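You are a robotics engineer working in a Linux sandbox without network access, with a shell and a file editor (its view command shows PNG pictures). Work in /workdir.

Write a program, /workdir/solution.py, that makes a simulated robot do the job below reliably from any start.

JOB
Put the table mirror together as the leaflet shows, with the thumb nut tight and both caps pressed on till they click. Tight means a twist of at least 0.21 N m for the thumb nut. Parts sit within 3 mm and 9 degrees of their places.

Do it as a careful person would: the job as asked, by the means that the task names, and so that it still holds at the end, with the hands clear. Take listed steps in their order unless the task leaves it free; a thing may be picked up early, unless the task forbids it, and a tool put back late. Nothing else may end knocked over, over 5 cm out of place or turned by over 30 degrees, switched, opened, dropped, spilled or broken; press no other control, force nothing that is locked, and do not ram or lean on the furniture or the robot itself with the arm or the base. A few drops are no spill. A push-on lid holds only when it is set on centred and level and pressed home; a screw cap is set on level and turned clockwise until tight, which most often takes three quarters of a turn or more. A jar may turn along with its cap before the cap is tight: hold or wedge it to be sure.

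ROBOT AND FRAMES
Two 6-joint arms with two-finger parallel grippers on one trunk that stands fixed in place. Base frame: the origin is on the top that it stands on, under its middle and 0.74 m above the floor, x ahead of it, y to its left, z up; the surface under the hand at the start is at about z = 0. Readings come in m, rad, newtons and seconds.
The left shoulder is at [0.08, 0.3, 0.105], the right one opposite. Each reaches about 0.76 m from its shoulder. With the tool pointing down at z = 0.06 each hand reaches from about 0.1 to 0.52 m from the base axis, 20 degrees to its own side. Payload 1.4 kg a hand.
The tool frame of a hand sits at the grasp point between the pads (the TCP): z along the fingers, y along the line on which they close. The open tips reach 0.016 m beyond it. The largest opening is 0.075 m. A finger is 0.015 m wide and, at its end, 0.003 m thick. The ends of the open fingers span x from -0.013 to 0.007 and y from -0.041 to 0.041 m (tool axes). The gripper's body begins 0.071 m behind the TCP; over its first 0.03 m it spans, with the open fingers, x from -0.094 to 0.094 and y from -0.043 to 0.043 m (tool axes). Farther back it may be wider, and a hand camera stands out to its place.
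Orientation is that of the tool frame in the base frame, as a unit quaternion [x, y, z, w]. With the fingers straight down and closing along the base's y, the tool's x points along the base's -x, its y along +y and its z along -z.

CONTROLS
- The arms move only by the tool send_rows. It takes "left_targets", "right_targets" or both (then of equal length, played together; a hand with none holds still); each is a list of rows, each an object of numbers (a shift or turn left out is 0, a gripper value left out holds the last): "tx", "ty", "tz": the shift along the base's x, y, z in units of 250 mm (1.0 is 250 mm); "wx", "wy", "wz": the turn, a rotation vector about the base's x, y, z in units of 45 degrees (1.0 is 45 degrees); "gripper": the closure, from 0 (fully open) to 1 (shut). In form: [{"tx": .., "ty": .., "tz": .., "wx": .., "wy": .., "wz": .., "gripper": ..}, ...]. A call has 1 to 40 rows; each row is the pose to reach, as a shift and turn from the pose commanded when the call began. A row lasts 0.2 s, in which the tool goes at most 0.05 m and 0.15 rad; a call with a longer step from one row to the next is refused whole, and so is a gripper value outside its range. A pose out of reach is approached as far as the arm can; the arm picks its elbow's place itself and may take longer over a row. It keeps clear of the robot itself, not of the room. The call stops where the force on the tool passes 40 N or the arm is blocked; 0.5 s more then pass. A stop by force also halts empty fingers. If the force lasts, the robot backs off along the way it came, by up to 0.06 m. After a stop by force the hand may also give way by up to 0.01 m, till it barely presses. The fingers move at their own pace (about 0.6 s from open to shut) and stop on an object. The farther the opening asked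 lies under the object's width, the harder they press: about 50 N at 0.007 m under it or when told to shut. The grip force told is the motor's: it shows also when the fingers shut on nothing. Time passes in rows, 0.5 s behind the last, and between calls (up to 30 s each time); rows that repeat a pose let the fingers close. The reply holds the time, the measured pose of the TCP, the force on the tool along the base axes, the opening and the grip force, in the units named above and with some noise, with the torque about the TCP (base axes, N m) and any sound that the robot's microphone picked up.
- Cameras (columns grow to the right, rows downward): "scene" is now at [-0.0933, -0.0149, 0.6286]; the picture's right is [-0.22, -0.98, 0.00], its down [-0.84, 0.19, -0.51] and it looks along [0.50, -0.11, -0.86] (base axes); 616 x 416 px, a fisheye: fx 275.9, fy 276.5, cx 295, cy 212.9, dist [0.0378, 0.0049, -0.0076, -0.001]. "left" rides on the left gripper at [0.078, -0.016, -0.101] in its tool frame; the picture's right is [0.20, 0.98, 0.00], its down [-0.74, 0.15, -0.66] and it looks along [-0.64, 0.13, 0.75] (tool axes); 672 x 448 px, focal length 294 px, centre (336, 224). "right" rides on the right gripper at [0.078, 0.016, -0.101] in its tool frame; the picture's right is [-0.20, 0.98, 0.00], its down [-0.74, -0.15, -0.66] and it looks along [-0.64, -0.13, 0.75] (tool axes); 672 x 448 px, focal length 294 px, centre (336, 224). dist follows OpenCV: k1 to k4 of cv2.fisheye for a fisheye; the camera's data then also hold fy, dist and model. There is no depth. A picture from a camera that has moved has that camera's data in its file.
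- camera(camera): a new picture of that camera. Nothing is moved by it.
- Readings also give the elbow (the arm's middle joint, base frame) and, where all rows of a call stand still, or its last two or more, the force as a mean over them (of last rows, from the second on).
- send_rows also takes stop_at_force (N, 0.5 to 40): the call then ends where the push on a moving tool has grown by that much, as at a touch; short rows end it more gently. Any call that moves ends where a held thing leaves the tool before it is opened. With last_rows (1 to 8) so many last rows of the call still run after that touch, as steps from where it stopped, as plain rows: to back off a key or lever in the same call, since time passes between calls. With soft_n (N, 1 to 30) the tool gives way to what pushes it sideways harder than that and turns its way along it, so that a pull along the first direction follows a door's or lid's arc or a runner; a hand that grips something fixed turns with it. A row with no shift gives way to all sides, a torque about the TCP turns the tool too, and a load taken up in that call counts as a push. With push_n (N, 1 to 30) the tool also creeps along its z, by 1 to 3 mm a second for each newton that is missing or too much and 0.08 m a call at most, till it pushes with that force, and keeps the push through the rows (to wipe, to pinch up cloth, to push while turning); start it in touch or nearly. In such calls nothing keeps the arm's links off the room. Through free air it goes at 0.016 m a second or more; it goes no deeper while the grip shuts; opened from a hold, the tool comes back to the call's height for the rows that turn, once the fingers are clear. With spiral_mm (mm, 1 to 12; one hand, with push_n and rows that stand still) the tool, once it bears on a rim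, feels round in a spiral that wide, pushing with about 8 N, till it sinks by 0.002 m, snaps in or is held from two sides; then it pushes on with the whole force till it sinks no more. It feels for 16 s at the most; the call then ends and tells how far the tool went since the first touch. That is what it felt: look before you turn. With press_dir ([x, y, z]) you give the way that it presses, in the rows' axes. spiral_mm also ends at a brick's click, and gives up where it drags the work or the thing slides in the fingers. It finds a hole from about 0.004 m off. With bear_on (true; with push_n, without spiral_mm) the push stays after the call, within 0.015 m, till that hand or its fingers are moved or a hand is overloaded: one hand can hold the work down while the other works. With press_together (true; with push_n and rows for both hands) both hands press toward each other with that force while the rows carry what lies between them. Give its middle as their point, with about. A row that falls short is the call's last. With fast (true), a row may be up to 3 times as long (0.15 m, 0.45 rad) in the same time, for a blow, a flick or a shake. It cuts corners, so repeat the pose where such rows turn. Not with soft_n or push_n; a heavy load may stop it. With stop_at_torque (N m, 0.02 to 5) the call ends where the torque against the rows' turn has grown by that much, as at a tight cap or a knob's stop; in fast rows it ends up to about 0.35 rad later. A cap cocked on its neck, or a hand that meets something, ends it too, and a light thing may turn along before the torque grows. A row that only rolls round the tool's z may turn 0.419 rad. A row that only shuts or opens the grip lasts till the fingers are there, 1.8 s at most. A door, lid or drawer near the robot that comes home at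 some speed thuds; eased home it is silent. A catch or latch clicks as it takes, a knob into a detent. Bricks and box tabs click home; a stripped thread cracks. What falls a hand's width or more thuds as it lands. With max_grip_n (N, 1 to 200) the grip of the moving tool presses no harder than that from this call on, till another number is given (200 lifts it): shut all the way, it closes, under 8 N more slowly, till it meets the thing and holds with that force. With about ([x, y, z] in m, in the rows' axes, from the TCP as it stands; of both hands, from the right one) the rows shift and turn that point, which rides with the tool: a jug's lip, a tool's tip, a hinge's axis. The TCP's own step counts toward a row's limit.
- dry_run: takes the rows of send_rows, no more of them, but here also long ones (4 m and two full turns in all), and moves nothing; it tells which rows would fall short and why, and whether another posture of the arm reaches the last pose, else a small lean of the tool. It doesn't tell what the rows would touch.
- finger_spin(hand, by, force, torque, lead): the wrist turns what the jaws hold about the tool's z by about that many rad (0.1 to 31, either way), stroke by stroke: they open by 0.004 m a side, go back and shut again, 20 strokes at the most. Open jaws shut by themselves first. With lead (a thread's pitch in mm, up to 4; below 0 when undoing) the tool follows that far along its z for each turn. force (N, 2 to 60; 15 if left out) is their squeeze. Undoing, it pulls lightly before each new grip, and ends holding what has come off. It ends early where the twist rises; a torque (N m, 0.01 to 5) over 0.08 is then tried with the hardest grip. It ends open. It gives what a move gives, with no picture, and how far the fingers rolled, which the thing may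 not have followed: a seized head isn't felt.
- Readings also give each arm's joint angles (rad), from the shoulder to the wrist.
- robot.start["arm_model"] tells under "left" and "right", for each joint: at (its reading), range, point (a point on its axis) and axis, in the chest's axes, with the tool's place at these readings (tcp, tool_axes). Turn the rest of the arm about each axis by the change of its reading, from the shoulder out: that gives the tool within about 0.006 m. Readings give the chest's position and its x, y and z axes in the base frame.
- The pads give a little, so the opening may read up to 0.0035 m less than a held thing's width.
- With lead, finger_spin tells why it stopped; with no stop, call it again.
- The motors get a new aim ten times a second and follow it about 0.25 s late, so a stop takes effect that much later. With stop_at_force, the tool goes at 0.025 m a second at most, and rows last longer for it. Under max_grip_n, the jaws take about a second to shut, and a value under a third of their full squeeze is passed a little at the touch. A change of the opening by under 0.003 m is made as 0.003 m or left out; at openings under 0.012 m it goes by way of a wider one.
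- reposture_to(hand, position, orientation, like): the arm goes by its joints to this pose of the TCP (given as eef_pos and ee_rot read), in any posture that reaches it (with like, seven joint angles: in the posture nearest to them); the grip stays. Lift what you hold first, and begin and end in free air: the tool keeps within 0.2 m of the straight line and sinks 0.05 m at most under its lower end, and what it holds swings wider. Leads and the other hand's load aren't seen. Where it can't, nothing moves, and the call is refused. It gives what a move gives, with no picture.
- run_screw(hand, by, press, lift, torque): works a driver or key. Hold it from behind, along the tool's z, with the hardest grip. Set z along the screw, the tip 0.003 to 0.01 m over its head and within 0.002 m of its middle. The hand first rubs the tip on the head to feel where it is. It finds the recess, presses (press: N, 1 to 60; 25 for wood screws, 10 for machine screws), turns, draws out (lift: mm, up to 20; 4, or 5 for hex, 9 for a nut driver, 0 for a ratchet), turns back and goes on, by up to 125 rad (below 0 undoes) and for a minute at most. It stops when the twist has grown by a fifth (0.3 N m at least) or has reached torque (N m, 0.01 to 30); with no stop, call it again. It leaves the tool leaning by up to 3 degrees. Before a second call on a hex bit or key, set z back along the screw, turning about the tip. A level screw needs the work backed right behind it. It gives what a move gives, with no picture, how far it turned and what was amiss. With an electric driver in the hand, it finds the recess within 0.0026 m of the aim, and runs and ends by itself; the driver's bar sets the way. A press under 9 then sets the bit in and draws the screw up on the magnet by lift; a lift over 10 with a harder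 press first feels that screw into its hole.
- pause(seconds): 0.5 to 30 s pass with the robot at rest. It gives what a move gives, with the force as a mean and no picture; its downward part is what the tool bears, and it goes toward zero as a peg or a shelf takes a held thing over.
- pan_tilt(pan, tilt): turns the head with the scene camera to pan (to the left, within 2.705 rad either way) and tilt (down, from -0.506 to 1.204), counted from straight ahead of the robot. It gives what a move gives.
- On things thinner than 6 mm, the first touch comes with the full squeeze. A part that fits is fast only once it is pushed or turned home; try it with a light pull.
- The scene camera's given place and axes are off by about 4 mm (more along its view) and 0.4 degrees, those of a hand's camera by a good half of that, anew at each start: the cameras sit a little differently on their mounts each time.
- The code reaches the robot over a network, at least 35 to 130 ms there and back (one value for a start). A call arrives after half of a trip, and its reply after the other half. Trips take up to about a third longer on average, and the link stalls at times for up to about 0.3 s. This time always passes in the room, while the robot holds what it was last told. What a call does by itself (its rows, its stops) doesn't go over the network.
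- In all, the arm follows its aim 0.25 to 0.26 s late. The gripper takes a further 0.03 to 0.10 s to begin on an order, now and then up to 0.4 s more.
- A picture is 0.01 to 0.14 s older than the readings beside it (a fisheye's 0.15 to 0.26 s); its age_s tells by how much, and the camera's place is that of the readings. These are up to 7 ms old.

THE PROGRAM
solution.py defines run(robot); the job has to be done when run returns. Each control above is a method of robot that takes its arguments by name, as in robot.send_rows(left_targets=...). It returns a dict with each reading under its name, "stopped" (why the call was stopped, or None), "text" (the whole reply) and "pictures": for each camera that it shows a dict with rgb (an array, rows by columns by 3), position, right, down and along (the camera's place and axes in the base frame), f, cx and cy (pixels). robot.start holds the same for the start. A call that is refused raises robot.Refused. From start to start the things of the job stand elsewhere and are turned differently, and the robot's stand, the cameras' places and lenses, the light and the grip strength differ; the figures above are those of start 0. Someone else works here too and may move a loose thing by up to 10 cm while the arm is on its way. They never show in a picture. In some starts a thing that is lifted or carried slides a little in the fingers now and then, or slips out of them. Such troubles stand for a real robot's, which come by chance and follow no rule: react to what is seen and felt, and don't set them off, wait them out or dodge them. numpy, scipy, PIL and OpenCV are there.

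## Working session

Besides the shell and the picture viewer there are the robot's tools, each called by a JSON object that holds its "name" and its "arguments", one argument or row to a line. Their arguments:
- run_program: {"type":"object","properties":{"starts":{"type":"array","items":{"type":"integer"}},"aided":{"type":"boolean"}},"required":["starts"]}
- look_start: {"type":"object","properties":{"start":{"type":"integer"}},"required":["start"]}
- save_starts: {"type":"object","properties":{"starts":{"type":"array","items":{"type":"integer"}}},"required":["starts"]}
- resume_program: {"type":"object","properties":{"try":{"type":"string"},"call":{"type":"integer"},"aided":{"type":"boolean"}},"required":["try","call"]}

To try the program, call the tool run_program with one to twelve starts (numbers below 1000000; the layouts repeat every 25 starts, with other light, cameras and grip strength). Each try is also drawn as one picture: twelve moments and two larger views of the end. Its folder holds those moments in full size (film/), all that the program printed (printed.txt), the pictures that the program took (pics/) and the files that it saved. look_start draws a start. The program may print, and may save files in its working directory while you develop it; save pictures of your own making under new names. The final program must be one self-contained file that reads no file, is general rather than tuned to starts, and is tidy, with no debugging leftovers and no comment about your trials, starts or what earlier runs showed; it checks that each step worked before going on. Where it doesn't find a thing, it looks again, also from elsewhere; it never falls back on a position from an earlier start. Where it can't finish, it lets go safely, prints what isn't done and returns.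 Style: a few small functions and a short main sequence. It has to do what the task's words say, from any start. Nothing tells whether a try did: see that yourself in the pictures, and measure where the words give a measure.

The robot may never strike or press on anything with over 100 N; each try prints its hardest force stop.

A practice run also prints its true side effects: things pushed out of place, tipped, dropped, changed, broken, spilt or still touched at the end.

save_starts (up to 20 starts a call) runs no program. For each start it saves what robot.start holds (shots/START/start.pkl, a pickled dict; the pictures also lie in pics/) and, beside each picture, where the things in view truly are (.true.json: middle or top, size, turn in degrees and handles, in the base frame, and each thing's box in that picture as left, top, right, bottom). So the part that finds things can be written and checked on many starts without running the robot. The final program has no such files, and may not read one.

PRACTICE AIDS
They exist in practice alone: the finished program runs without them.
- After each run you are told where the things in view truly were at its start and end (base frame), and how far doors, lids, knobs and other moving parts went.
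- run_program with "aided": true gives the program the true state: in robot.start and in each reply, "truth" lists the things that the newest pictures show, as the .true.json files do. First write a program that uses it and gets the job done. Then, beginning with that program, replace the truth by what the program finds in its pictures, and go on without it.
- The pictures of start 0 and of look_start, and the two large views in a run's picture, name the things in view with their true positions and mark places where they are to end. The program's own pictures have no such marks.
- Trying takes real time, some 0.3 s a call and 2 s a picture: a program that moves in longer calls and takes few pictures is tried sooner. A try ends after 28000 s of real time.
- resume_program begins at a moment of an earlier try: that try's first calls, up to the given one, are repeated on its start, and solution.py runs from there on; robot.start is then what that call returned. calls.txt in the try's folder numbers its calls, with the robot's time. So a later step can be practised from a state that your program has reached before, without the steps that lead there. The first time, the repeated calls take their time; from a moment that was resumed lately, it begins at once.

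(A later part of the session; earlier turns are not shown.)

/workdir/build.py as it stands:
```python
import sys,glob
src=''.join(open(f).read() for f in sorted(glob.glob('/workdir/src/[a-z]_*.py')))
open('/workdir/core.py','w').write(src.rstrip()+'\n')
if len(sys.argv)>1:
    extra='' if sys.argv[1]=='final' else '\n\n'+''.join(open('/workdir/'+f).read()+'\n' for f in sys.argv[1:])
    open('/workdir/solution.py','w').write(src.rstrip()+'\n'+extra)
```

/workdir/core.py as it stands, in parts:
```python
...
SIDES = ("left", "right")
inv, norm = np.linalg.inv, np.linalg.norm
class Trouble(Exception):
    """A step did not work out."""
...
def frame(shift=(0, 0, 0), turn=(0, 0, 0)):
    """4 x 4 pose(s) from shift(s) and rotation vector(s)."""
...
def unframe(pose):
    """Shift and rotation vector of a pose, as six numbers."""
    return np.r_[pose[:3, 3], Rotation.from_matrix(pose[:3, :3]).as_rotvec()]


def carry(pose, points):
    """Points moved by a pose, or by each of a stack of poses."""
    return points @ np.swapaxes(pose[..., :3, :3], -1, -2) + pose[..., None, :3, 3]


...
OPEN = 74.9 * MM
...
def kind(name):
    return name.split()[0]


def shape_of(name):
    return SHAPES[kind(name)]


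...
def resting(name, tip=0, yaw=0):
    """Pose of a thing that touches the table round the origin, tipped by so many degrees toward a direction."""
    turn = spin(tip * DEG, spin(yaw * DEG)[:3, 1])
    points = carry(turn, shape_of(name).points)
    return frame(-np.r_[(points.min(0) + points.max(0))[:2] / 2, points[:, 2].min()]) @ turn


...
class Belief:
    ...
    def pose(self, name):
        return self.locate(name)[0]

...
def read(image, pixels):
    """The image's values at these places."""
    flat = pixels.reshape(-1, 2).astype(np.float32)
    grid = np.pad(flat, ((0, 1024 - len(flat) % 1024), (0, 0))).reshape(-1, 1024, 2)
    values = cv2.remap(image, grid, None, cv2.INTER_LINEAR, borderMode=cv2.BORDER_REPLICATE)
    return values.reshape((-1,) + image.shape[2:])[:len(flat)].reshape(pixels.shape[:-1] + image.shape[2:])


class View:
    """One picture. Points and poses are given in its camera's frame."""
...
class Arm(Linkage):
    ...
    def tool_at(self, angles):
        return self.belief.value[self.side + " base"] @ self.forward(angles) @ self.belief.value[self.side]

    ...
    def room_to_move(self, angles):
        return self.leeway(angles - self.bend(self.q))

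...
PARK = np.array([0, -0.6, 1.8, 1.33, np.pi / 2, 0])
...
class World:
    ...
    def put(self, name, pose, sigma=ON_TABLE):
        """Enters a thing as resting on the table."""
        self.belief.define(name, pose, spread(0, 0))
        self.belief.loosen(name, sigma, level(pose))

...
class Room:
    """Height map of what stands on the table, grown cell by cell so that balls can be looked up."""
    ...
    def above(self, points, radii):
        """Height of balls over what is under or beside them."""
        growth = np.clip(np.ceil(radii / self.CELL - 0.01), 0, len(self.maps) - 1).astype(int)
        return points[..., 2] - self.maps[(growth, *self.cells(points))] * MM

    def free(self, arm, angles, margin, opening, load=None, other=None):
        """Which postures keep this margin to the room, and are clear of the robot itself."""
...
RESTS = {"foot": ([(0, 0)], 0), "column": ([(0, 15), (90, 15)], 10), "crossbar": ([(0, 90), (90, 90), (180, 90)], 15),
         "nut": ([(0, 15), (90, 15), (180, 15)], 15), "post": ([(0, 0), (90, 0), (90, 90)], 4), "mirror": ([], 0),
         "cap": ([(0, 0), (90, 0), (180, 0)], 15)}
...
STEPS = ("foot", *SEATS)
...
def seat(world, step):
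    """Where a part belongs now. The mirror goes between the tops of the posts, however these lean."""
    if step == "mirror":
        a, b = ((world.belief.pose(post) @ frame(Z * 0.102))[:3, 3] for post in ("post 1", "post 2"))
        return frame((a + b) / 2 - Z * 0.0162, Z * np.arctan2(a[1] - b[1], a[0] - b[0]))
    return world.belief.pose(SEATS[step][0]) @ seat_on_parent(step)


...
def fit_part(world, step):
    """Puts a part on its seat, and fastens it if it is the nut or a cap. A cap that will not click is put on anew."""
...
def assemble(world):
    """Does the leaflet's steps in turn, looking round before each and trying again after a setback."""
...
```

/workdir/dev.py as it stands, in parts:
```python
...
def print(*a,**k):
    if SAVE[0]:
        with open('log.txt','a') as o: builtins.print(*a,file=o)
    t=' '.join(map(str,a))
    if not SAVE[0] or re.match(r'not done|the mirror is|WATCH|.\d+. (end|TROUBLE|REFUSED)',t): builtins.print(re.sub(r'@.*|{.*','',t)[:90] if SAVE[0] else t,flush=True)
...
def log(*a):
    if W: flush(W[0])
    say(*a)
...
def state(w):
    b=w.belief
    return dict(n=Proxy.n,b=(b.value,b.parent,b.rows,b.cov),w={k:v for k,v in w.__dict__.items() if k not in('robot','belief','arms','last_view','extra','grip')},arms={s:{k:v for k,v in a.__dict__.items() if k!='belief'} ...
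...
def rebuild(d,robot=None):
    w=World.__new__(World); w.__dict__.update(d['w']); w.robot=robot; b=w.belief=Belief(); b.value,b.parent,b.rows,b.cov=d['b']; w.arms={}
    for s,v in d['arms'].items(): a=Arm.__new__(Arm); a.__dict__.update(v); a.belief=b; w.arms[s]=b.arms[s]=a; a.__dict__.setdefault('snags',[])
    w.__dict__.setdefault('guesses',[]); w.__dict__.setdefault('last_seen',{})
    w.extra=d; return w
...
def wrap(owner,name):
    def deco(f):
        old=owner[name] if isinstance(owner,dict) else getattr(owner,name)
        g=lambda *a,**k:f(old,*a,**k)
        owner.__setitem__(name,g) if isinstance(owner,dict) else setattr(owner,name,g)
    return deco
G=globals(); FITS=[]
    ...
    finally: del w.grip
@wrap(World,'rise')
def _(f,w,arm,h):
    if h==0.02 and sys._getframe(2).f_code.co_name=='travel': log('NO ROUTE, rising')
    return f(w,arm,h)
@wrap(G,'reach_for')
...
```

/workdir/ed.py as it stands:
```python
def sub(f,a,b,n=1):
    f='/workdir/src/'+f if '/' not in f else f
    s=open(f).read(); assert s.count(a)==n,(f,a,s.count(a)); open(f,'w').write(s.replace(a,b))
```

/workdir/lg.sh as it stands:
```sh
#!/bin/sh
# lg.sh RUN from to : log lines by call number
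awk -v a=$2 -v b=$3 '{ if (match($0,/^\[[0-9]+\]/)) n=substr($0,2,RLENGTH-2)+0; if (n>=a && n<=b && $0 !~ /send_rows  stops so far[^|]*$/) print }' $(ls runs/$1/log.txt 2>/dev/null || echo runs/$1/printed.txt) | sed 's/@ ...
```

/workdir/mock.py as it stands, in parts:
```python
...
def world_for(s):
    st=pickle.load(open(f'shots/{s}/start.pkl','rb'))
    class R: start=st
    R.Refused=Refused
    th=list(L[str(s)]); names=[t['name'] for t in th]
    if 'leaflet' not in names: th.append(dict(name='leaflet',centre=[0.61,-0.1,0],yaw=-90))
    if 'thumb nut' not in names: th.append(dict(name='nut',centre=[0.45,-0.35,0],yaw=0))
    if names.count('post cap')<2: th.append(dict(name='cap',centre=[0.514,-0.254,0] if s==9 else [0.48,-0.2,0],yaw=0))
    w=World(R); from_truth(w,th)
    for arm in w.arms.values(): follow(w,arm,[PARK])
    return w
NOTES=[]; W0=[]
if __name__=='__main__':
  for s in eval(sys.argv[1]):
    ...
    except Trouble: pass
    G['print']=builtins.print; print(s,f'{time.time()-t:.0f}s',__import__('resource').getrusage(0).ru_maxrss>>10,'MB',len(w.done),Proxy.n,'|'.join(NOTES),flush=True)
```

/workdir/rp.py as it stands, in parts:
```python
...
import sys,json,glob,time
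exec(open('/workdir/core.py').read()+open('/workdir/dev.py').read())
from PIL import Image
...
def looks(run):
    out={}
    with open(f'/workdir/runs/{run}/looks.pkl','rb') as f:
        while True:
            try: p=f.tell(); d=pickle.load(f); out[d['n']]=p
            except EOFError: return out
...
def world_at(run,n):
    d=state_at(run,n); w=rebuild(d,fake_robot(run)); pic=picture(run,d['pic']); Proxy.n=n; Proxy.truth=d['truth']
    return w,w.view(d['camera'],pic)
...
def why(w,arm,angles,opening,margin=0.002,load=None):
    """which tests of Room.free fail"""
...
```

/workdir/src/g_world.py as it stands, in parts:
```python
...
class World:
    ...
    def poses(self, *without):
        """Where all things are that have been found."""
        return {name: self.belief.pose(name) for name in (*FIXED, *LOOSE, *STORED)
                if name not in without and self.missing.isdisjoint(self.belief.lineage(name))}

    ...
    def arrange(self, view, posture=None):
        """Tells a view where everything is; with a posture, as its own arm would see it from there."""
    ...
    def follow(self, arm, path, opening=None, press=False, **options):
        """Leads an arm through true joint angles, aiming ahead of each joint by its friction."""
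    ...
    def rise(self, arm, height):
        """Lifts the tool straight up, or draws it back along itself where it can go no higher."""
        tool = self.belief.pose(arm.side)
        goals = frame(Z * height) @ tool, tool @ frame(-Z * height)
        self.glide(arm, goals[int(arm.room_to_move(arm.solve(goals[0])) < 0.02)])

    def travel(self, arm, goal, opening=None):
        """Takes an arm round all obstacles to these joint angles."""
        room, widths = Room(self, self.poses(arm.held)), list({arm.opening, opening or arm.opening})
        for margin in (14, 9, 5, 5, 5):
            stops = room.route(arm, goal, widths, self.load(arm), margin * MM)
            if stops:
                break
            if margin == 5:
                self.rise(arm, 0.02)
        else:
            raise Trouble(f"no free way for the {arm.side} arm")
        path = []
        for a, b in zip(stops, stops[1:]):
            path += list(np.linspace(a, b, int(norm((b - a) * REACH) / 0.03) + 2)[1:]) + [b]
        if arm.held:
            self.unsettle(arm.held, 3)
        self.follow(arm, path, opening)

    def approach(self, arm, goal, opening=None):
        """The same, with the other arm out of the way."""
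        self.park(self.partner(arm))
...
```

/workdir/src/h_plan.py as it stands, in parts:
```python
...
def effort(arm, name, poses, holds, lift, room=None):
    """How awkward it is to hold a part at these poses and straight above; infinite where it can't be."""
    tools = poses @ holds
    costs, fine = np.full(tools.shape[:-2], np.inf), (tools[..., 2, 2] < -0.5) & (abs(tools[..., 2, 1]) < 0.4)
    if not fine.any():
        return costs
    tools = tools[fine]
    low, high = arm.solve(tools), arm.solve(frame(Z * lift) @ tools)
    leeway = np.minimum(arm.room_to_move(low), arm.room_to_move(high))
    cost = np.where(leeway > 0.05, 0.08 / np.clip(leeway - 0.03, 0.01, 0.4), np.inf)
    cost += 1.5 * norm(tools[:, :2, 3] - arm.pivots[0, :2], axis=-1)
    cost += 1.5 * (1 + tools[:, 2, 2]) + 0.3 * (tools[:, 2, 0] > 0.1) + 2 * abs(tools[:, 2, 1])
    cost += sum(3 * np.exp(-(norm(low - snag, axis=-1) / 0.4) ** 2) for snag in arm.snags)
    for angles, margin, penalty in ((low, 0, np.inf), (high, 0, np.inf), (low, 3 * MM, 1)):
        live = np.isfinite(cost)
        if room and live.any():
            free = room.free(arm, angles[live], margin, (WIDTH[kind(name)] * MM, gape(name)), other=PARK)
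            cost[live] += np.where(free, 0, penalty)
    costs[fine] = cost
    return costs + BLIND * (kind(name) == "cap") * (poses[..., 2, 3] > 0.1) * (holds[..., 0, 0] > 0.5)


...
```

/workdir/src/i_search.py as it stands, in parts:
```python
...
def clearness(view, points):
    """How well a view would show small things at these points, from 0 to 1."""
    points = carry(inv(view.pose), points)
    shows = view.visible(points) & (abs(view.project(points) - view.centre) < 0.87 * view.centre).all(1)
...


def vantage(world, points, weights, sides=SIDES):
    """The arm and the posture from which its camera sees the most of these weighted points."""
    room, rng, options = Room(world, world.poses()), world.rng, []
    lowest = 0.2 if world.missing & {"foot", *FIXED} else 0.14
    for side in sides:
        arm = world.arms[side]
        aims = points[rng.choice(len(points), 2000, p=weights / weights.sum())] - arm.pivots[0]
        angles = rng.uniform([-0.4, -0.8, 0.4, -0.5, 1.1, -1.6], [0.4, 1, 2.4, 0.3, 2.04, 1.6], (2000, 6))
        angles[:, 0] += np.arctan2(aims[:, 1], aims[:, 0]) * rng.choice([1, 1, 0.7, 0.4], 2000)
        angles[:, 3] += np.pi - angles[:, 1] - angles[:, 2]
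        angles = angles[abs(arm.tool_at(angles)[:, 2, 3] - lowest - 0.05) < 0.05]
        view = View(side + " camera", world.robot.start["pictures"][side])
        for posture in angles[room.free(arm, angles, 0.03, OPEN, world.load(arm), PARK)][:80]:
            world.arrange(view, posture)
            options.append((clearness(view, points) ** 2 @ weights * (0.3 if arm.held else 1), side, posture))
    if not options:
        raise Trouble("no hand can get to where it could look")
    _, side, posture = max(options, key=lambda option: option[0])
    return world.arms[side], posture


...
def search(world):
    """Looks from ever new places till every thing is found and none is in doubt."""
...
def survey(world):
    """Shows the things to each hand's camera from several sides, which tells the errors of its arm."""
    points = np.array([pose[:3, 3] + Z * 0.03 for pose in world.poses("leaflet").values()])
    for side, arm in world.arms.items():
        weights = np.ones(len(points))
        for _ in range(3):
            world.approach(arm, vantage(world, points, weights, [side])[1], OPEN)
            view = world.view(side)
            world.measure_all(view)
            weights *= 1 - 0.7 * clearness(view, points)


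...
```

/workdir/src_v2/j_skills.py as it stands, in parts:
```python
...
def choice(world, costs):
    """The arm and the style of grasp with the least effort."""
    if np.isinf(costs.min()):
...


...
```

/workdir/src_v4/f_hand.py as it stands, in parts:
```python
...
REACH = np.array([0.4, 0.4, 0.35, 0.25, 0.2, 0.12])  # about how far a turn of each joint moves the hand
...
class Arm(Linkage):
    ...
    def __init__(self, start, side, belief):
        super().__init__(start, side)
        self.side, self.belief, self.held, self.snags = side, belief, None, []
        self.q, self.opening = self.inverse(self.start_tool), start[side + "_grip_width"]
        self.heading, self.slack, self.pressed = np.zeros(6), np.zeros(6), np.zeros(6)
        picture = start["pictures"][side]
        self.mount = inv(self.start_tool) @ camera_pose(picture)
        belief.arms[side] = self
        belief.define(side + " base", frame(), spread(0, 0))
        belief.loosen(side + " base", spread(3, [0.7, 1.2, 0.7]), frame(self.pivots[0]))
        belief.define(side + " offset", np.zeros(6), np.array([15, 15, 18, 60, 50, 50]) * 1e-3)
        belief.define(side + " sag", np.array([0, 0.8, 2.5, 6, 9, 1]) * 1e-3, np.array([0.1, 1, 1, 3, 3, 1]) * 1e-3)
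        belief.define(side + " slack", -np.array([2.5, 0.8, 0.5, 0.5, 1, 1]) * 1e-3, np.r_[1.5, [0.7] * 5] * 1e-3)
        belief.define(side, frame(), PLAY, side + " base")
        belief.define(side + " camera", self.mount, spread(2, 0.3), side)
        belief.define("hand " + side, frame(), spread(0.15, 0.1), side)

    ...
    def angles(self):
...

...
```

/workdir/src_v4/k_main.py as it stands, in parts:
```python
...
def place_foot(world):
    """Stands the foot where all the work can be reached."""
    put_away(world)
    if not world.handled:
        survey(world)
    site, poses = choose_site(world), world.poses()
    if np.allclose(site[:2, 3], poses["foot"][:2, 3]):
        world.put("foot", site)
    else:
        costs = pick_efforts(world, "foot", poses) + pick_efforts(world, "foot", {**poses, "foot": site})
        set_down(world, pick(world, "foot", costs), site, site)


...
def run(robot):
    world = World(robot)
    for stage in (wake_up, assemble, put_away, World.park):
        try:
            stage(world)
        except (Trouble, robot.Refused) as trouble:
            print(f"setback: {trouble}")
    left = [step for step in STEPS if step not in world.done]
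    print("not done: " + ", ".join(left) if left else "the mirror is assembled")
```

```bash
cd /workdir && ./lg.sh 029_start220 44 110 200 | head -60; echo; ./lg.sh 029_start213 200 260 200; echo; ./lg.sh 029_start217 350 452 200
```

```text
[44] look r hol 97/76 pos1 94/185 pos2 92/82 cro 87/99 cap1 94/80 nut 91/101 | 
[44] site [160.0 80.0 0.0 0.0 0.0 -75.0]
[44] choice left 9 1.2
[47] look l foo 99/141 hol 99/46 col 92/57 nut 84/98 | 
[49] look l foo 89/184 col 90/43 nut 90/114 | 
[52] look l foo 88/185 col 85/44 nut 89/114 | 
[53] steered left [0.2 0.3 -0.2 0.1 -0.2 -0.0] 5 calls
[53] at foot pitch 0 roll 0 up -1.0
[56] look l foo 92/187 hol 93/61 col 99/22 nut 88/112 | 
[56] in hand foot [0.1 0.1 -0.1 -0.0 0.3 -0.3] w9.6
[58] look l foo 95/188 col 96/124 cap2 96/153 | 
[61] look l foo 96/188 col 97/112 cap2 95/168 | 
[61] steered foot [2.0 -0.1 -0.0 -0.0 -0.2 -0.2] 4 calls
[65] lowered foot [-0.3 -2.1 0.9 -0.2 0.1 0.7]
[68] look l foo 85/162 hol 83/42 cap2 85/133 | 
[68] released foot None [-0.1 -1.4 0.0 -0.0 -0.0 0.7]
done: foot
[68] CHECKPOINT column 167s
[69] look s foo 83/55 rac 81/117 mir 67/66 col 99/12 cap2 90/41 cap1 96/39 | 
[69] choice left 1 1.3
[71] look l !foo 0/120 p0.4 hol 93/88 pos2 90/111 cro 92/89 col 99/174 cap2 93/83 nut 92/76 | 
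[73] look l !foo 3/35 p0.7 hol 87/73 pos1 72/84 col 94/107 cro 91/135 | 
[73] steered left [1.2 0.3 -0.7 0.1 0.3 -0.4] 1 calls
[73] at column pitch 15 roll 0 up -1.0
[76] look l !foo 0/51 p0.8 hol 91/90 pos1 68/76 col 97/127 cro 90/141 | 
[76] in hand column [-1.2 -0.1 0.6 -0.0 -0.3 0.1] w24.6
[78] look l !foo 5/103 p0.4 col 98/124 hol 98/108 pos1 80/63 cap2 91/59 !foo 5/105 p0.4 !foo 11/109 p0.4 foo 89/114 | 
[81] look l foo 99/106 hol 81/54 col 99/126 cap2 94/95 nut 93/133 | 
[85] look l foo 99/105 hol 90/55 col 97/126 cap2 96/94 nut 91/132 | 
[85] steered column [0.1 0.5 0.2 0.2 -0.1 0.1] 8 calls
[95] lowered column [-0.1 -0.1 0.5 -0.2 -0.3 -0.4]
[98] look l foo 97/168 hol 95/69 col 93/156 cap2 95/69 nut 94/125 | 
[98] released column foot [-0.5 -0.3 0.1 -0.3 -0.0 -0.6]
done: column
[98] CHECKPOINT crossbar 218s
[99] look s foo 98/72 rac 82/117 mir 72/64 col 80/21 cap2 91/41 cap1 99/39 | 
[99] choice left 1 1.7
[101] look l cro 97/183 !hol 50/60 p0.9 nut 88/142 | 
[103] look l cro 83/119 hol 72/63 nut 67/67 | 
[106] look l cro 88/149 !hol 63/49 p1.0 !nut 67/52 p0.5 | 
[108] steered left [1.7 0.1 0.9 0.1 0.1 -0.1] 6 calls
[108] at crossbar pitch 12 roll 0 up -1.0

[200] stroke -179 z2.0 M 0.07
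[205] stroke -180 z1.5 M 0.01
[216] stroke -180 z1.0 M 0.09 0.07 0.06 0.09 0.08 0.1 0.08
[217] look r cro 96/81 foo 97/278 hol 91/105 pos2 89/76 pos1 76/96 col 99/67 nut 85/233 | 
[228] stroke -179 z0.6 M 0.02 0.08 0.09 0.09 0.14 0.15 0.14
[239] stroke -182 z0.1 M 0.08 0.04 0.05 0.13 0.1 0.11 0.16
[241] shut at 0.0
[243] TROUBLE the fingers have missed the nut @ fit_part>tighten>seize
setback: the fingers have missed the nut
[243] CHECKPOINT nut 660s
[244] look s !foo 56/36 p1.0 rac 70/114 hol 89/82 !pos2 61/39 p0.9 !pos1 64/39 p0.9 mir 80/79 cap2 87/25 cap1 91/25 | 
[246] look r !foo 31/160 p0.8 !cro 13/83 p0.2 !col 0/51 p0.0 !nut 8/113 p0.1 !nut 10/116 p0.1 nut 94/119 | 
[248] look r cro 77/70 foo 99/198 hol 95/72 col 99/36 nut 93/207 | 
[250] look r cro 92/68 foo 99/200 hol 98/49 col 91/50 nut 87/233 | 
[254] look r cro 81/60 foo 99/182 hol 94/54 col 91/49 nut 94/229 | 
[255] steered right [-0.7 -0.0 0.4 0.0 -0.0 0.3] 6 calls
[255] at nut pitch -1 roll 1 up -1.0
[260] stroke -42 z0.3 M 0.04 0.07

[352] look r pos1 94/82 foo 99/150 cro 99/45 cap1 88/59 col 97/41 nut 86/42 | 
[354] look r pos1 92/86 foo 99/147 cro 97/44 cap1 93/55 col 92/41 nut 96/41 | 
[354] steered cap 1 [0.4 -0.6 0.9 -0.1 -0.3 -0.1] 6 calls
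[358] lowered cap 1 [0.6 1.0 2.6 0.5 -0.8 0.4]
[361] look r pos1 92/173 foo 99/142 !cro 34/47 p0.9 pos2 95/83 cap1 82/79 !col 65/37 p0.0 nut 89/37 | 
[361] released cap 1 post 1 [0.9 1.0 0.0 0.7 0.7 1.5]
[361] choice right 16 1.0
[363] look r pos1 94/129 foo 99/44 cro 87/59 pos2 90/58 cap1 75/119 col 99/20 nut 95/42 | 
[365] look r pos1 95/174 foo 97/64 cro 88/84 pos2 79/39 cap1 85/111 col 92/29 nut 90/41 | 
[365] steered right [-0.2 -0.9 0.3 0.0 -0.0 -0.1] 3 calls
[374] send_rows  right hand out of reach, approached as far as the arm can: row 1 (row 1: the arm would meet the robot's body; short by 0.006 m and 0.035 rad)
[374] TROUBLE the right arm was stopped @ fit_part>press_home>follow>send>command
setback: the right arm was stopped
[374] CHECKPOINT cap 1 927s
[375] look s foo 99/66 !cro 36/53 p0.9 pos2 73/31 rac 78/153 hol 86/96 !cap1 32/31 p0.6 !nut 22/28 p0.1 cap2 93/31 | 
[375] choice right 36 1.1
[375] NO ROUTE, rising
[375] TROUBLE the right arm is at the end of its reach @ fit_part>press_home>approach>travel>rise>glide
setback: the right arm is at the end of its reach
[375] CHECKPOINT cap 1 931s
[376] look s foo 99/66 !cro 38/54 p0.9 !pos2 69/30 p0.8 rac 77/153 hol 87/96 !cap1 24/31 p0.5 !nut 22/28 p0.1 cap2 93/31 | 
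[376] choice right 2 6.2
[378] look r pos1 95/109 foo 90/147 !cro 3/46 p1.0 !pos2 31/85 p0.1 cap1 76/51 col 88/37 nut 92/36 | 
[380] look r pos1 96/136 foo 89/190 !cro 41/38 p1.0 pos2 75/61 cap1 66/83 col 86/40 nut 92/39 | 
[382] look r pos1 96/139 foo 94/180 cro 73/40 pos2 87/50 cap1 72/85 col 89/40 nut 94/40 | 
[383] steered right [-0.0 0.5 -0.0 -0.1 -0.1 -0.3] 4 calls
[383] at cap 1 pitch 30 roll 0 up -0.9
[386] look r pos1 91/104 foo 99/128 cro 76/96 cap1 80/63 col 81/39 nut 96/41 | 
[386] in hand cap 1 [0.5 0.0 -0.6 0.1 0.2 -0.0] w21.9
[388] look r pos1 90/107 foo 99/132 cro 93/47 cap1 71/63 !col 68/38 p0.0 nut 86/39 | 
[390] look r pos1 94/83 foo 99/163 cro 97/31 cap1 87/62 !col 51/39 p0.0 nut 88/40 | 
[392] look r pos1 93/84 foo 99/161 cro 96/35 cap1 88/56 !col 49/40 p0.0 nut 89/39 | 
[392] steered cap 1 [0.0 -0.2 0.6 -0.1 -0.2 -0.3] 5 calls
[396] lowered cap 1 [0.4 -0.3 2.2 0.8 -1.5 -0.1]
[399] look r pos1 79/172 foo 94/151 !pos2 53/75 p1.0 cap1 93/102 !col 62/34 p1.0 nut 79/33 | 
[399] released cap 1 post 1 [1.0 0.0 0.1 -0.2 0.7 -0.6]
[399] choice right 32 1.2
[401] look r pos1 99/125 foo 99/76 !cro 53/64 p0.7 !pos2 51/57 p0.7 cap1 88/69 col 99/46 nut 88/64 | 
[403] look r pos1 94/144 foo 99/94 !cro 64/34 p0.7 pos2 86/59 cap1 88/66 col 99/53 !nut 64/69 p0.4 | 
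[403] steered right [0.5 -1.0 0.1 0.1 0.2 0.3] 3 calls
[407] send_rows  heard: snap
done: cap 1
[409] CHECKPOINT cap 2 997s
[410] look s foo 99/66 cro 79/54 !pos2 66/33 p0.8 rac 74/153 hol 87/96 cap1 69/52 !nut 70/28 p0.0 | 
[410] choice right 0 7.2
[412] look r rac 91/100 cap2 97/152 | 
[414] look r rac 89/147 cap2 83/159 | 
[416] look r rac 89/142 cap2 88/161 | 
[416] steered right [-0.3 -0.1 -0.2 0.1 0.0 0.3] 3 calls
[416] at cap 2 pitch 15 roll 0 up -1.0
[419] look r rac 88/98 cap2 96/103 | 
[419] in hand cap 2 [0.3 0.0 -0.5 -0.1 0.9 0.1] w21.9
[419] halfway [100.0 80.0 0.0 0.0 0.0 0.0] [100.0 80.0 0.0 0.0 0.0 0.0]
[420] send_rows STOP heard: thud | stopped in row 23 (right hand): the held thing left the tool; the commanded pose is now the measured one
[420] TROUBLE the cap 2 has slipped out of the fingers @ fit_part>fetch>set_down>bring>approach>travel>follow>send>command
setback: the cap 2 has slipped out of the fingers
[420] CHECKPOINT cap 2 1019s
[423] guess s cap 2 0.81 [0.44 0.07] up-0
[423] look s foo 95/64 cro 86/52 !pos2 69/36 p0.8 rac 76/153 hol 87/96 col 93/17 cap1 78/51 !nut 67/28 p0.1 cap2 83/41 | 
[424] look l  | 
[425] look r  | 
[427] look r !cap2 28/91 p0.8 cap2 93/105 | 
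[427] choice right 14 18.4
[429] look r hol 84/61 cap2 73/116 | 
[431] look r !cap2 60/145 p0.6 !cap2 66/144 p0.6 !cap2 64/138 p0.6 cap2 70/140 | 
[434] look r cap2 65/158 | 
[436] look r !cap2 63/137 p0.5 !cap2 41/152 p0.5 !cap2 45/148 p0.5 cap2 65/135 | 
[437] steered right [-1.1 0.7 0.9 0.2 -0.2 0.0] 7 calls
[437] at cap 2 pitch -40 roll 0 up 0.8
[440] look r cap2 83/103 | 
[440] in hand cap 2 [0.6 0.2 -0.9 -0.1 1.4 0.3] w21.8
[440] halfway [167.2 75.9 14.5 -125.6 33.7 96.4] [167.8 75.5 11.4 -110.4 29.6 110.4]
[441] send_rows STOP stopped in row 23 (right hand): the held thing left the tool; the commanded pose is now the measured one
[441] TROUBLE the cap 2 has slipped out of the fingers @ fit_part>fetch>set_down>bring>approach>travel>follow>send>command
setback: the cap 2 has slipped out of the fingers
[441] CHECKPOINT cap 2 1052s
[444] guess s cap 2 1.1 [0.15 0.14] up-0
[444] look s foo 93/64 cro 90/52 pos2 71/35 rac 75/153 hol 86/97 col 90/17 cap1 76/52 !nut 66/28 p0.0 cap2 95/50 | 
[445] look l  | 
[446] look r  | 
[448] look r pos2 89/107 foo 71/103 cro 97/58 hol 82/99 col 82/55 !cap2 63/123 p0.7 nut 99/17 cap2 89/114 | 
[448] TROUBLE the cap 2 is out of reach @ fit_part>fetch>pick><genexpr>>choices
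setback: the cap 2 is out of reach
[448] CHECKPOINT cap 2 1063s
[449] look s foo 90/64 cro 93/50 !pos2 57/34 p0.8 !rac 16/58 p0.2 hol 94/18 col 86/17 cap1 93/53 !nut 63/28 p0.0 | 
[449] TROUBLE the cap 2 is out of reach @ fit_part>fetch>pick><genexpr>>choices
setback: the cap 2 is out of reach
[449] CHECKPOINT cap 2 1065s
[450] look s foo 89/64 cro 93/50 !pos2 57/34 p0.8 !rac 17/58 p0.2 hol 94/18 col 85/17 cap1 93/53 !nut 62/28 p0.0 | 
[450] TROUBLE the cap 2 is out of reach @ fit_part>fetch>pick><genexpr>>choices
setback: the cap 2 is out of reach
[450] CHECKPOINT cap 2 1066s
[451] look s foo 88/64 cro 94/50 !pos2 57/34 p0.8 !rac 17/58 p0.2 hol 97/18 col 82/17 cap1 93/53 !nut 61/28 p0.0 | 
[451] TROUBLE the cap 2 is out of reach @ fit_part>fetch>pick><genexpr>>choices
setback: the cap 2 is out of reach
not done: cap 2
[452] end 1070s cpu 82 {'pan_tilt': 1, 'n pan_tilt': 1, 'send_rows': 810, 'n send_rows': 325, 'camera': 112, 'n camera': 126}
```

```bash
cd /workdir && cat > e1.py <<'EOF'
from ed import sub
sub('f_hand.py','''        self.heading, self.slack, self.pressed = np.zeros(6), np.zeros(6), np.zeros(6)
''','''        self.heading, self.slack, self.pressed, self.refuge = np.zeros(6), np.zeros(6), np.zeros(6), self.q
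''')
sub('g_world.py','''    def travel(self, arm, goal, opening=None):''','''    def back_off(self, arm):
        """Goes a little way back toward where the arm last stood free, or up if it stands there."""
        way = arm.refuge - arm.angles()
        if norm(way * REACH) < 0.01:
            return self.rise(arm, 0.02)
        self.follow(arm, [arm.angles() + way * min(1, 0.03 / norm(way * REACH))])

    def travel(self, arm, goal, opening=None):''')
sub('g_world.py','''                self.rise(arm, 0.02)
        else:''','''                self.back_off(arm)
        else:''')
sub('g_world.py','''        self.follow(arm, path, opening)

''','''        self.follow(arm, path, opening)
        arm.refuge = goal

''')
sub('h_plan.py','''    cost += 1.5 * norm(tools[:, :2, 3] - arm.pivots[0, :2], axis=-1)
''','''    cost += np.interp(norm(tools[:, :2, 3] - arm.pivots[0, :2], axis=-1), [0.1, 0.19, 0.8], [2, 0.3, 1.2])
''')
sub('i_search.py','''    """Shows the things to each hand's camera from several sides, which tells the errors of its arm."""
''','''    """Shows the things to each hand's camera from several sides, which tells the errors of its arm."""
    search(world)
''')
sub('k_main.py','''    if not world.handled:
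        survey(world)
''','')
sub('k_main.py','(wake_up, assemble,','(wake_up, survey, assemble,')
sub('/workdir/dev.py','''@wrap(World,'rise')
def _(f,w,arm,h):
    if h==0.02 and sys._getframe(2).f_code.co_name=='travel': log('NO ROUTE, rising')
    return f(w,arm,h)''','''@wrap(World,'back_off')
def _(f,w,arm):
    log('NO ROUTE, rising'); return f(w,arm)''')
sub('/workdir/dev.py',"a.__dict__.setdefault('snags',[])","a.__dict__.setdefault('snags',[]); a.__dict__.setdefault('refuge',a.q)")
EOF
python e1.py && python build.py && cat > t_v.py <<'EOF'
from rp import *
for run in ('029_start200','029_start216','029_start218','029_start210'):
    ns=sorted(looks(run)); n=[k for k in ns if k<40][-1]
    w,v=world_at(run,n)
    pts=np.array([p[:3,3]+Z*0.03 for p in w.poses('leaflet').values()])
    for side in SIDES:
        res=[]
        for k in range(3):
            try: arm,post=vantage(w,pts,np.ones(len(pts)),[side]); vw=View(side+' camera',w.robot.start['pictures'][side]); w.arrange(vw,post); res.append(round(clearness(vw,pts).sum(),1))
            except Trouble as e: res.append('none')
        print(run,n,side,res)
EOF
export OMP_NUM_THREADS=1; timeout 200 python t_v.py 2>&1 | grep -v look
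```

```text
029_start200 39 left [np.float64(1.0), np.float64(1.3), np.float64(1.0)]
029_start200 39 right [np.float64(2.0), np.float64(2.0), np.float64(2.4)]
029_start216 31 left ['none', 'none', np.float64(0.2)]
029_start216 31 right [np.float64(2.8), np.float64(2.9), np.float64(2.5)]
029_start218 38 left [np.float64(1.0), np.float64(1.9), np.float64(1.2)]
029_start218 38 right [np.float64(1.9), np.float64(2.0), np.float64(2.0)]
029_start210 38 left [np.float64(2.0), np.float64(2.0), np.float64(2.0)]
029_start210 38 right [np.float64(1.6), np.float64(1.6), np.float64(1.6)]
```

```bash
cd /workdir && export OMP_NUM_THREADS=1; (timeout 500 python mock.py "range(0,25,2)" > /tmp/m0.txt 2>&1 &) ; timeout 500 python mock.py "range(1,25,2)" > /tmp/m1.txt 2>&1; sleep 20; cat /tmp/m0.txt /tmp/m1.txt | sort -n | cut -c1-230
```

```text
0 20s 389 MB 9 198 [ 240. -120.]|foo0|col15|cro12|nut0|nut0|pos115|pos215|mir35|cap130|out|cap215|halfway|cap230|out
1 16s 389 MB 9 191 [ 300. -120.]|foo0|col15|cro12|nut0|nut0|pos125|pos215|mir35|cap138|out|cap230|out
2 14s 392 MB 9 193 [140.  20.]|foo0|col15|cro0|nut0|nut0|pos115|pos215|mir40|cap130|out|cap222|out
3 20s 392 MB 9 200 [200. -60.]|foo0|col15|cro12|nut0|nut0|pos115|pos215|mir25|cap130|out|cap215|halfway|cap222|out
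4 18s 394 MB 9 202 [140. -40.]|foo0|col15|cro-15|halfway|cro12|nut0|nut0|pos125|pos215|mir25|cap130|out|cap222|out
5 16s 395 MB 9 191 [140.  20.]|foo0|col15|cro12|nut0|nut0|pos115|pos215|mir25|cap122|out|cap238|out
6 15s 397 MB 9 193 [140. -20.]|foo0|col15|cro12|nut0|nut0|pos115|pos225|mir40|cap138|out|cap230|out
7 18s 397 MB 9 202 [140. -20.]|foo0|col15|cro12|nut0|nut0|pos125|pos215|mir25|cap130|out|cap2-20|halfway|cap222|out
8 17s 399 MB 9 193 [220. -40.]|foo0|col15|cro12|nut0|nut0|pos115|pos225|mir25|cap130|out|cap230|out
9 21s 400 MB 9 203 [180. -20.]|foo0|col15|cro12|nut0|nut0|pos115|pos225|mir25|cap115|halfway|cap122|out|cap230|out
10 16s 402 MB 9 193 [220. -60.]|foo0|col30|cro-30|nut0|nut0|pos125|pos215|no free way to the mirror|mir15|cap130|out|cap245|out
11 16s 402 MB 9 192 [140.  20.]|foo0|col15|cro20|nut0|nut0|pos115|pos215|mir25|cap130|out|cap222|out
12 18s 402 MB 9 202 [200. -60.]|foo0|col15|cro12|nut43|halfway|nut0|nut0|pos115|pos215|mir35|cap130|out|cap222|out
13 18s 405 MB 9 200 [140. -40.]|foo0|col15|cro12|nut0|nut0|pos125|pos215|mir40|cap130|out|cap215|halfway|cap222|out
14 18s 402 MB 9 200 [120. -60.]|foo0|col15|cro12|nut0|nut0|pos125|pos215|mir45|cap130|out|cap245r13|halfway|cap222|out
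15 17s 405 MB 9 200 [140. -40.]|foo0|col15|cro12|nut0|nut0|pos115|pos215|mir35|cap130|out|cap215|halfway|cap222|out
16 23s 402 MB 9 203 [120. -60.]|foo0|col15|cro40|halfway|cro12|nut0|nut0|pos115|pos225|mir25|cap130|out|cap230|out
17 32s 405 MB 9 202 [220. -20.]|foo0|col15|cro0|nut20|nut0|pos115|pos215|mir40|cap130|out|cap215|halfway|cap230|out
18 27s 402 MB 9 202 [120. -60.]|foo20|col15|cro20|halfway|cro12|nut0|nut0|pos125|pos215|mir45|cap130|out|cap222|out
19 25s 405 MB 9 193 [140. -40.]|foo0|col15|cro12|nut20|nut0|pos115|pos225|mir40|cap138|out|cap230|out
20 23s 402 MB 9 189 [200.  60.]|foo0|col15|cro12|nut0|nut0|pos115|pos215|mir25|cap122|out|cap230|out
21 21s 405 MB 9 193 [140.  40.]|foo0|col15|cro12|nut0|nut0|pos115|pos215|mir25|cap145|out|cap222|out
22 23s 404 MB 9 191 [ 260. -120.]|foo0|col15|cro24|nut0|nut0|pos115|pos215|mir25|cap138|out|cap230|out
23 29s 405 MB 9 193 [140.   0.]|foo0|col15|cro12|nut0|nut0|pos115|pos215|mir25|cap130|out|cap222|out
24 26s 407 MB 9 193 [140. -40.]|foo0|col15|cro12|nut0|nut0|pos115|pos225|mir40|cap122|out|cap230|out
```

```bash
cd /workdir && cat > t_v.py <<'EOF'
from rp import *
run='029_start216'
ns=sorted(looks(run)); n=[k for k in ns if k<40][-1]
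w,v=world_at(run,n)
print({k:unframe(p)[[0,1,5]].round(2).tolist() for k,p in w.poses().items()})
pts=np.array([p[:3,3]+Z*0.03 for p in w.poses('leaflet').values()])
arm=w.arms['left']; rng=w.rng; room=Room(w,w.poses())
aims = pts[rng.choice(len(pts), 2000)] - arm.pivots[0]
angles = rng.uniform([-0.4, -0.8, 0.4, -0.5, 1.1, -1.6], [0.4, 1, 2.4, 0.3, 2.04, 1.6], (2000, 6))
angles[:, 0] += np.arctan2(aims[:, 1], aims[:, 0]) * rng.choice([1, 1, 0.7, 0.4], 2000)
angles[:, 3] += np.pi - angles[:, 1] - angles[:, 2]
angles = angles[abs(arm.tool_at(angles)[:, 2, 3] - 0.14 - 0.05) < 0.05]
print(len(angles),(arm.room_to_move(angles)>0.035).sum(), room.free(arm, angles, 0.03, OPEN, None, PARK).sum())
ok=angles[arm.room_to_move(angles)>0.035]
for a in ok[:8]: print(a, arm.tool_at(a)[:3,3], why(w,arm,a,OPEN,0.03))
print(arm.limits)
EOF
export OMP_NUM_THREADS=1; timeout 200 python t_v.py 2>&1 | grep -v look | cut -c1-260
```

```text
{'leaflet': [0.56, -0.03, -0.74], 'rack': [0.56, -0.35, -0.78], 'holder': [0.23, -0.02, -0.77], 'foot': [0.33, -0.22, -0.94], 'crossbar': [0.16, -0.24, -0.98], 'column': [0.35, -0.1, -0.0], 'cap 1': [0.46, -0.12, -0.68], 'cap 2': [0.4, -0.38, -0.2], 'nut': [0.
395 157 1
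[-1.24 -0.1   1.6   1.49  1.98  0.67] [0.1  0.54 0.2 ] (['walls: finger -845 409', 'walls: balls [13 14 15 16 17 18 19 20 21 22 23 24 25 26 27 28 29 30 31 32 33 34 35 36 38 39] -785', 'walls: balls [12 13 14 15 16 17 18 19 20 21 22 23 24 25 26 27 28 29 30 31 3
[-0.78 -0.18  1.97  0.88  1.89 -0.18] [0.23 0.55 0.14] (['walls: finger -911 440', 'walls: balls [13 14 15 16 17 18 19 20 21 22 23 24 25 26 27 28 29 30 31 32 33 34 35 36] -839', 'walls: balls [12 13 14 15 16 17 18 19 20 21 22 23 24 25 26 27 28 29 30 31 32 33 3
[-1.61  0.61  1.    1.04  1.2  -1.21] [0.06 0.82 0.15] (['walls: finger -906 440', 'walls: balls [ 9 10 11 12 13 14 15 16 17 18 19 20 21 22 23 24 25 26 27 28 29 30 31 32 33 34 35 36 37 38 39 40] -863', 'walls: balls [ 7  8  9 10 11 12 13 14 15 16 17 18 19 20 2
[-0.24 -0.35  1.91  1.3   1.14  1.21] [0.3  0.25 0.21] (['walls: finger -803 109', 'walls: balls [15 16 17 18 19 20 21 22 33 34] -794', 'walls: balls [14 15 16 17 18 19 20 21 22 23 25 33 34] -784', 'walls: balls [14 15 16 17 18 19 20 21 22 23 24 25 26 33 34] -
[-0.07  0.04  1.39  1.5   1.65 -1.2 ] [0.35 0.38 0.23] (['walls: finger -819 391', 'walls: balls [13 14 15 16 17 18 19 20 21 22 23 24 25 26 27 28 29 30 31 32 33 34 35 36 37 38 39 40] -741', 'walls: balls [13 14 15 16 17 18 19 20 21 22 23 24 25 26 27 28 29 30 3
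[-1.13  0.38  1.14  1.17  1.86 -0.35] [0.19 0.71 0.2 ] (['walls: finger -858 440', 'walls: balls [10 11 12 13 14 15 16 17 18 19 20 21 22 23 24 25 26 27 28 29 30 31 32 33 34 35 36 37 38 39 40] -798', 'walls: balls [ 9 10 11 12 13 14 15 16 17 18 19 20 21 22 23 2
[-0.39  0.37  1.39  0.89  1.27 -1.04] [0.49 0.46 0.14] (['walls: finger -912 440', 'walls: balls [10 11 12 13 14 15 16 17 18 19 20 21 22 23 24 25 26 27 28 29 30 31 32 33 34 35 36 37 38 39 40] -867', 'walls: balls [ 9 10 11 12 13 14 15 16 17 18 19 20 21 22 23 2
[-0.9   0.33  1.09  1.39  2.    0.57] [0.26 0.63 0.22] (['walls: finger -832 440', 'walls: balls [10 11 12 13 14 15 16 17 18 19 20 21 22 23 24 25 26 27 28 29 30 31 32 33 34 35 36 37 38 39 40] -789', 'walls: balls [ 9 10 11 12 13 14 15 16 17 18 19 20 21 22 23 2
[[-2.58  3.02]
 [-1.54  2.06]
 [ 0.35  3.05]
 [-1.54  1.54]
 [ 0.03  3.11]
 [-2.06  2.06]]
```

```bash
cd /workdir && cat > e1.py <<'EOF'
from ed import sub
sub('i_search.py','''        angles[:, 0] += np.arctan2(aims[:, 1], aims[:, 0]) * rng.choice([1, 1, 0.7, 0.4], 2000)
''','''        angles[:, 0] += np.arctan2(aims[:, 1], aims[:, 0]) * arm.axes[0, 2]
''')
sub('i_search.py','''    room, rng, options = Room(world, world.poses()), world.rng, []
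''','''    room, rng, options = Room(world, world.poses()), world.rng, [(0, sides[0], PARK)]
''')
sub('i_search.py','''    if not options:
        raise Trouble("no hand can get to where it could look")
''','')
EOF
python e1.py; python build.py; cat > t_v.py <<'EOF'
from rp import *
for run in ('029_start200','029_start216','029_start218','029_start210'):
    ns=sorted(looks(run)); n=[k for k in ns if k<40][-1]
    w,v=world_at(run,n)
    pts=np.array([p[:3,3]+Z*0.03 for p in w.poses('leaflet').values()])
    for side in SIDES:
        res=[]
        for k in range(3):
            t=time.time(); arm,post=vantage(w,pts,np.ones(len(pts)),[side]); vw=View(side+' camera',w.robot.start['pictures'][side]); w.arrange(vw,post); res.append(float(round(clearness(vw,pts).sum(),1)))
        print(run,n,side,res,arm.axes[0],round(time.time()-t,1))
EOF
export OMP_NUM_THREADS=1; timeout 200 python t_v.py 2>&1 | grep -v look
```

```text
029_start200 39 left [2.1, 2.0, 2.3] [ 0.  0. -1.] 0.7
029_start200 39 right [2.0, 2.4, 2.4] [0. 0. 1.] 0.5
029_start216 31 left [2.9, 3.3, 2.6] [ 0.  0. -1.] 0.7
029_start216 31 right [2.4, 3.0, 2.8] [0. 0. 1.] 0.7
029_start218 38 left [2.0, 2.0, 2.0] [ 0.  0. -1.] 0.7
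029_start218 38 right [2.2, 2.4, 1.9] [0. 0. 1.] 0.7
029_start210 38 left [2.1, 2.0, 2.0] [ 0.  0. -1.] 0.7
029_start210 38 right [1.9, 1.7, 1.7] [0. 0. 1.] 0.7
```

```bash
cd /workdir && cat > mock_prep.py <<'EOF'
import sys; sys.argv=sys.argv[:2]
exec(open('mock.py').read().replace("if __name__=='__main__'","if False"))
import os; os.makedirs('mockst',exist_ok=True)
for s in eval(sys.argv[1]):
    w=world_for(s); W0[:]=[w]; G['print']=lambda *a,**k:None; out={}
    def search(w):
        step=next(k for k in STEPS if k not in w.done); out[step]=pickle.dumps(state(w))
    assemble(w); pickle.dump(out,gzip.open(f'mockst/{s}.pkl','wb',1))
EOF
cat > mock_drop.py <<'EOF'
"""mock_drop.py seeds steps [v]: parts dropped at random"""
exec(open('mock.py').read().replace("if __name__=='__main__'","if False"))
def load(s,step):
    class R: start=pickle.load(open(f'shots/{s}/start.pkl','rb'))
    R.Refused=Refused
    return rebuild(pickle.loads(pickle.load(gzip.open(f'mockst/{s}.pkl'))[step]),R)
def dropped(seed,steps):
    rng=np.random.default_rng(seed); s=seed%25; step=steps[rng.integers(len(steps))]; w=load(s,step); W0[:]=[w]
    for arm in w.arms.values(): follow(w,arm,[PARK],OPEN)
    a,b=w.belief.pose(step)[:3,3],seat(w,step)[:3,3]; room=Room(w,w.poses(step)); ways=RESTS[kind(step)][0]
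    way=ways[rng.choice(len(ways),p={'cap':[.25,.55,.2],'nut':[.35,.15,.5],'column':[.2,.8],'post':[.02,.49,.49],'crossbar':[.4,.5,.1]}[kind(step)])]
    for _ in range(500):
        p=(a+(b-a)*rng.uniform()+rng.normal(size=3)*0.04)*[1,1,0]; T=frame(p,Z*rng.uniform(0,7))@resting(step,*way)
        if (room.above(carry(T,shape_of(step).points)*[1,1,0],np.array(0.002))>=0).all(): break
    w.put(step,T); w.handled.add(step); return w,step,way,T
if __name__=='__main__':
  for seed in eval(sys.argv[1]):
    w,step,way,T=dropped(seed,sys.argv[2].split(',')); NOTES.clear(); t=time.time()
    if not VERB: G['print']=lambda *a,**k:None
    ok=False; tighten=lambda w:None
    for w.setbacks in range(1,5):
        try: fit_part(w,step); ok=True; break
        except Trouble: pass
    G['print']=builtins.print; print(seed,'ok' if ok else 'FAIL',step,way,T[:2,3].round(2),f'{time.time()-t:.0f}s','|'.join(NOTES)[:150],flush=True)
EOF
export OMP_NUM_THREADS=1; python build.py dev.py; cp core.py /tmp/core_run.py; (timeout 1300 sh -c 'nice python mock_prep.py "range(25)"; nice python mock_drop.py "range(100)" "cap 1,cap 2,nut,column,post 1,post 2,crossbar,cap 1"' > /tmp/drop0.txt 2>&1 &)
```

```text
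(no output)
```

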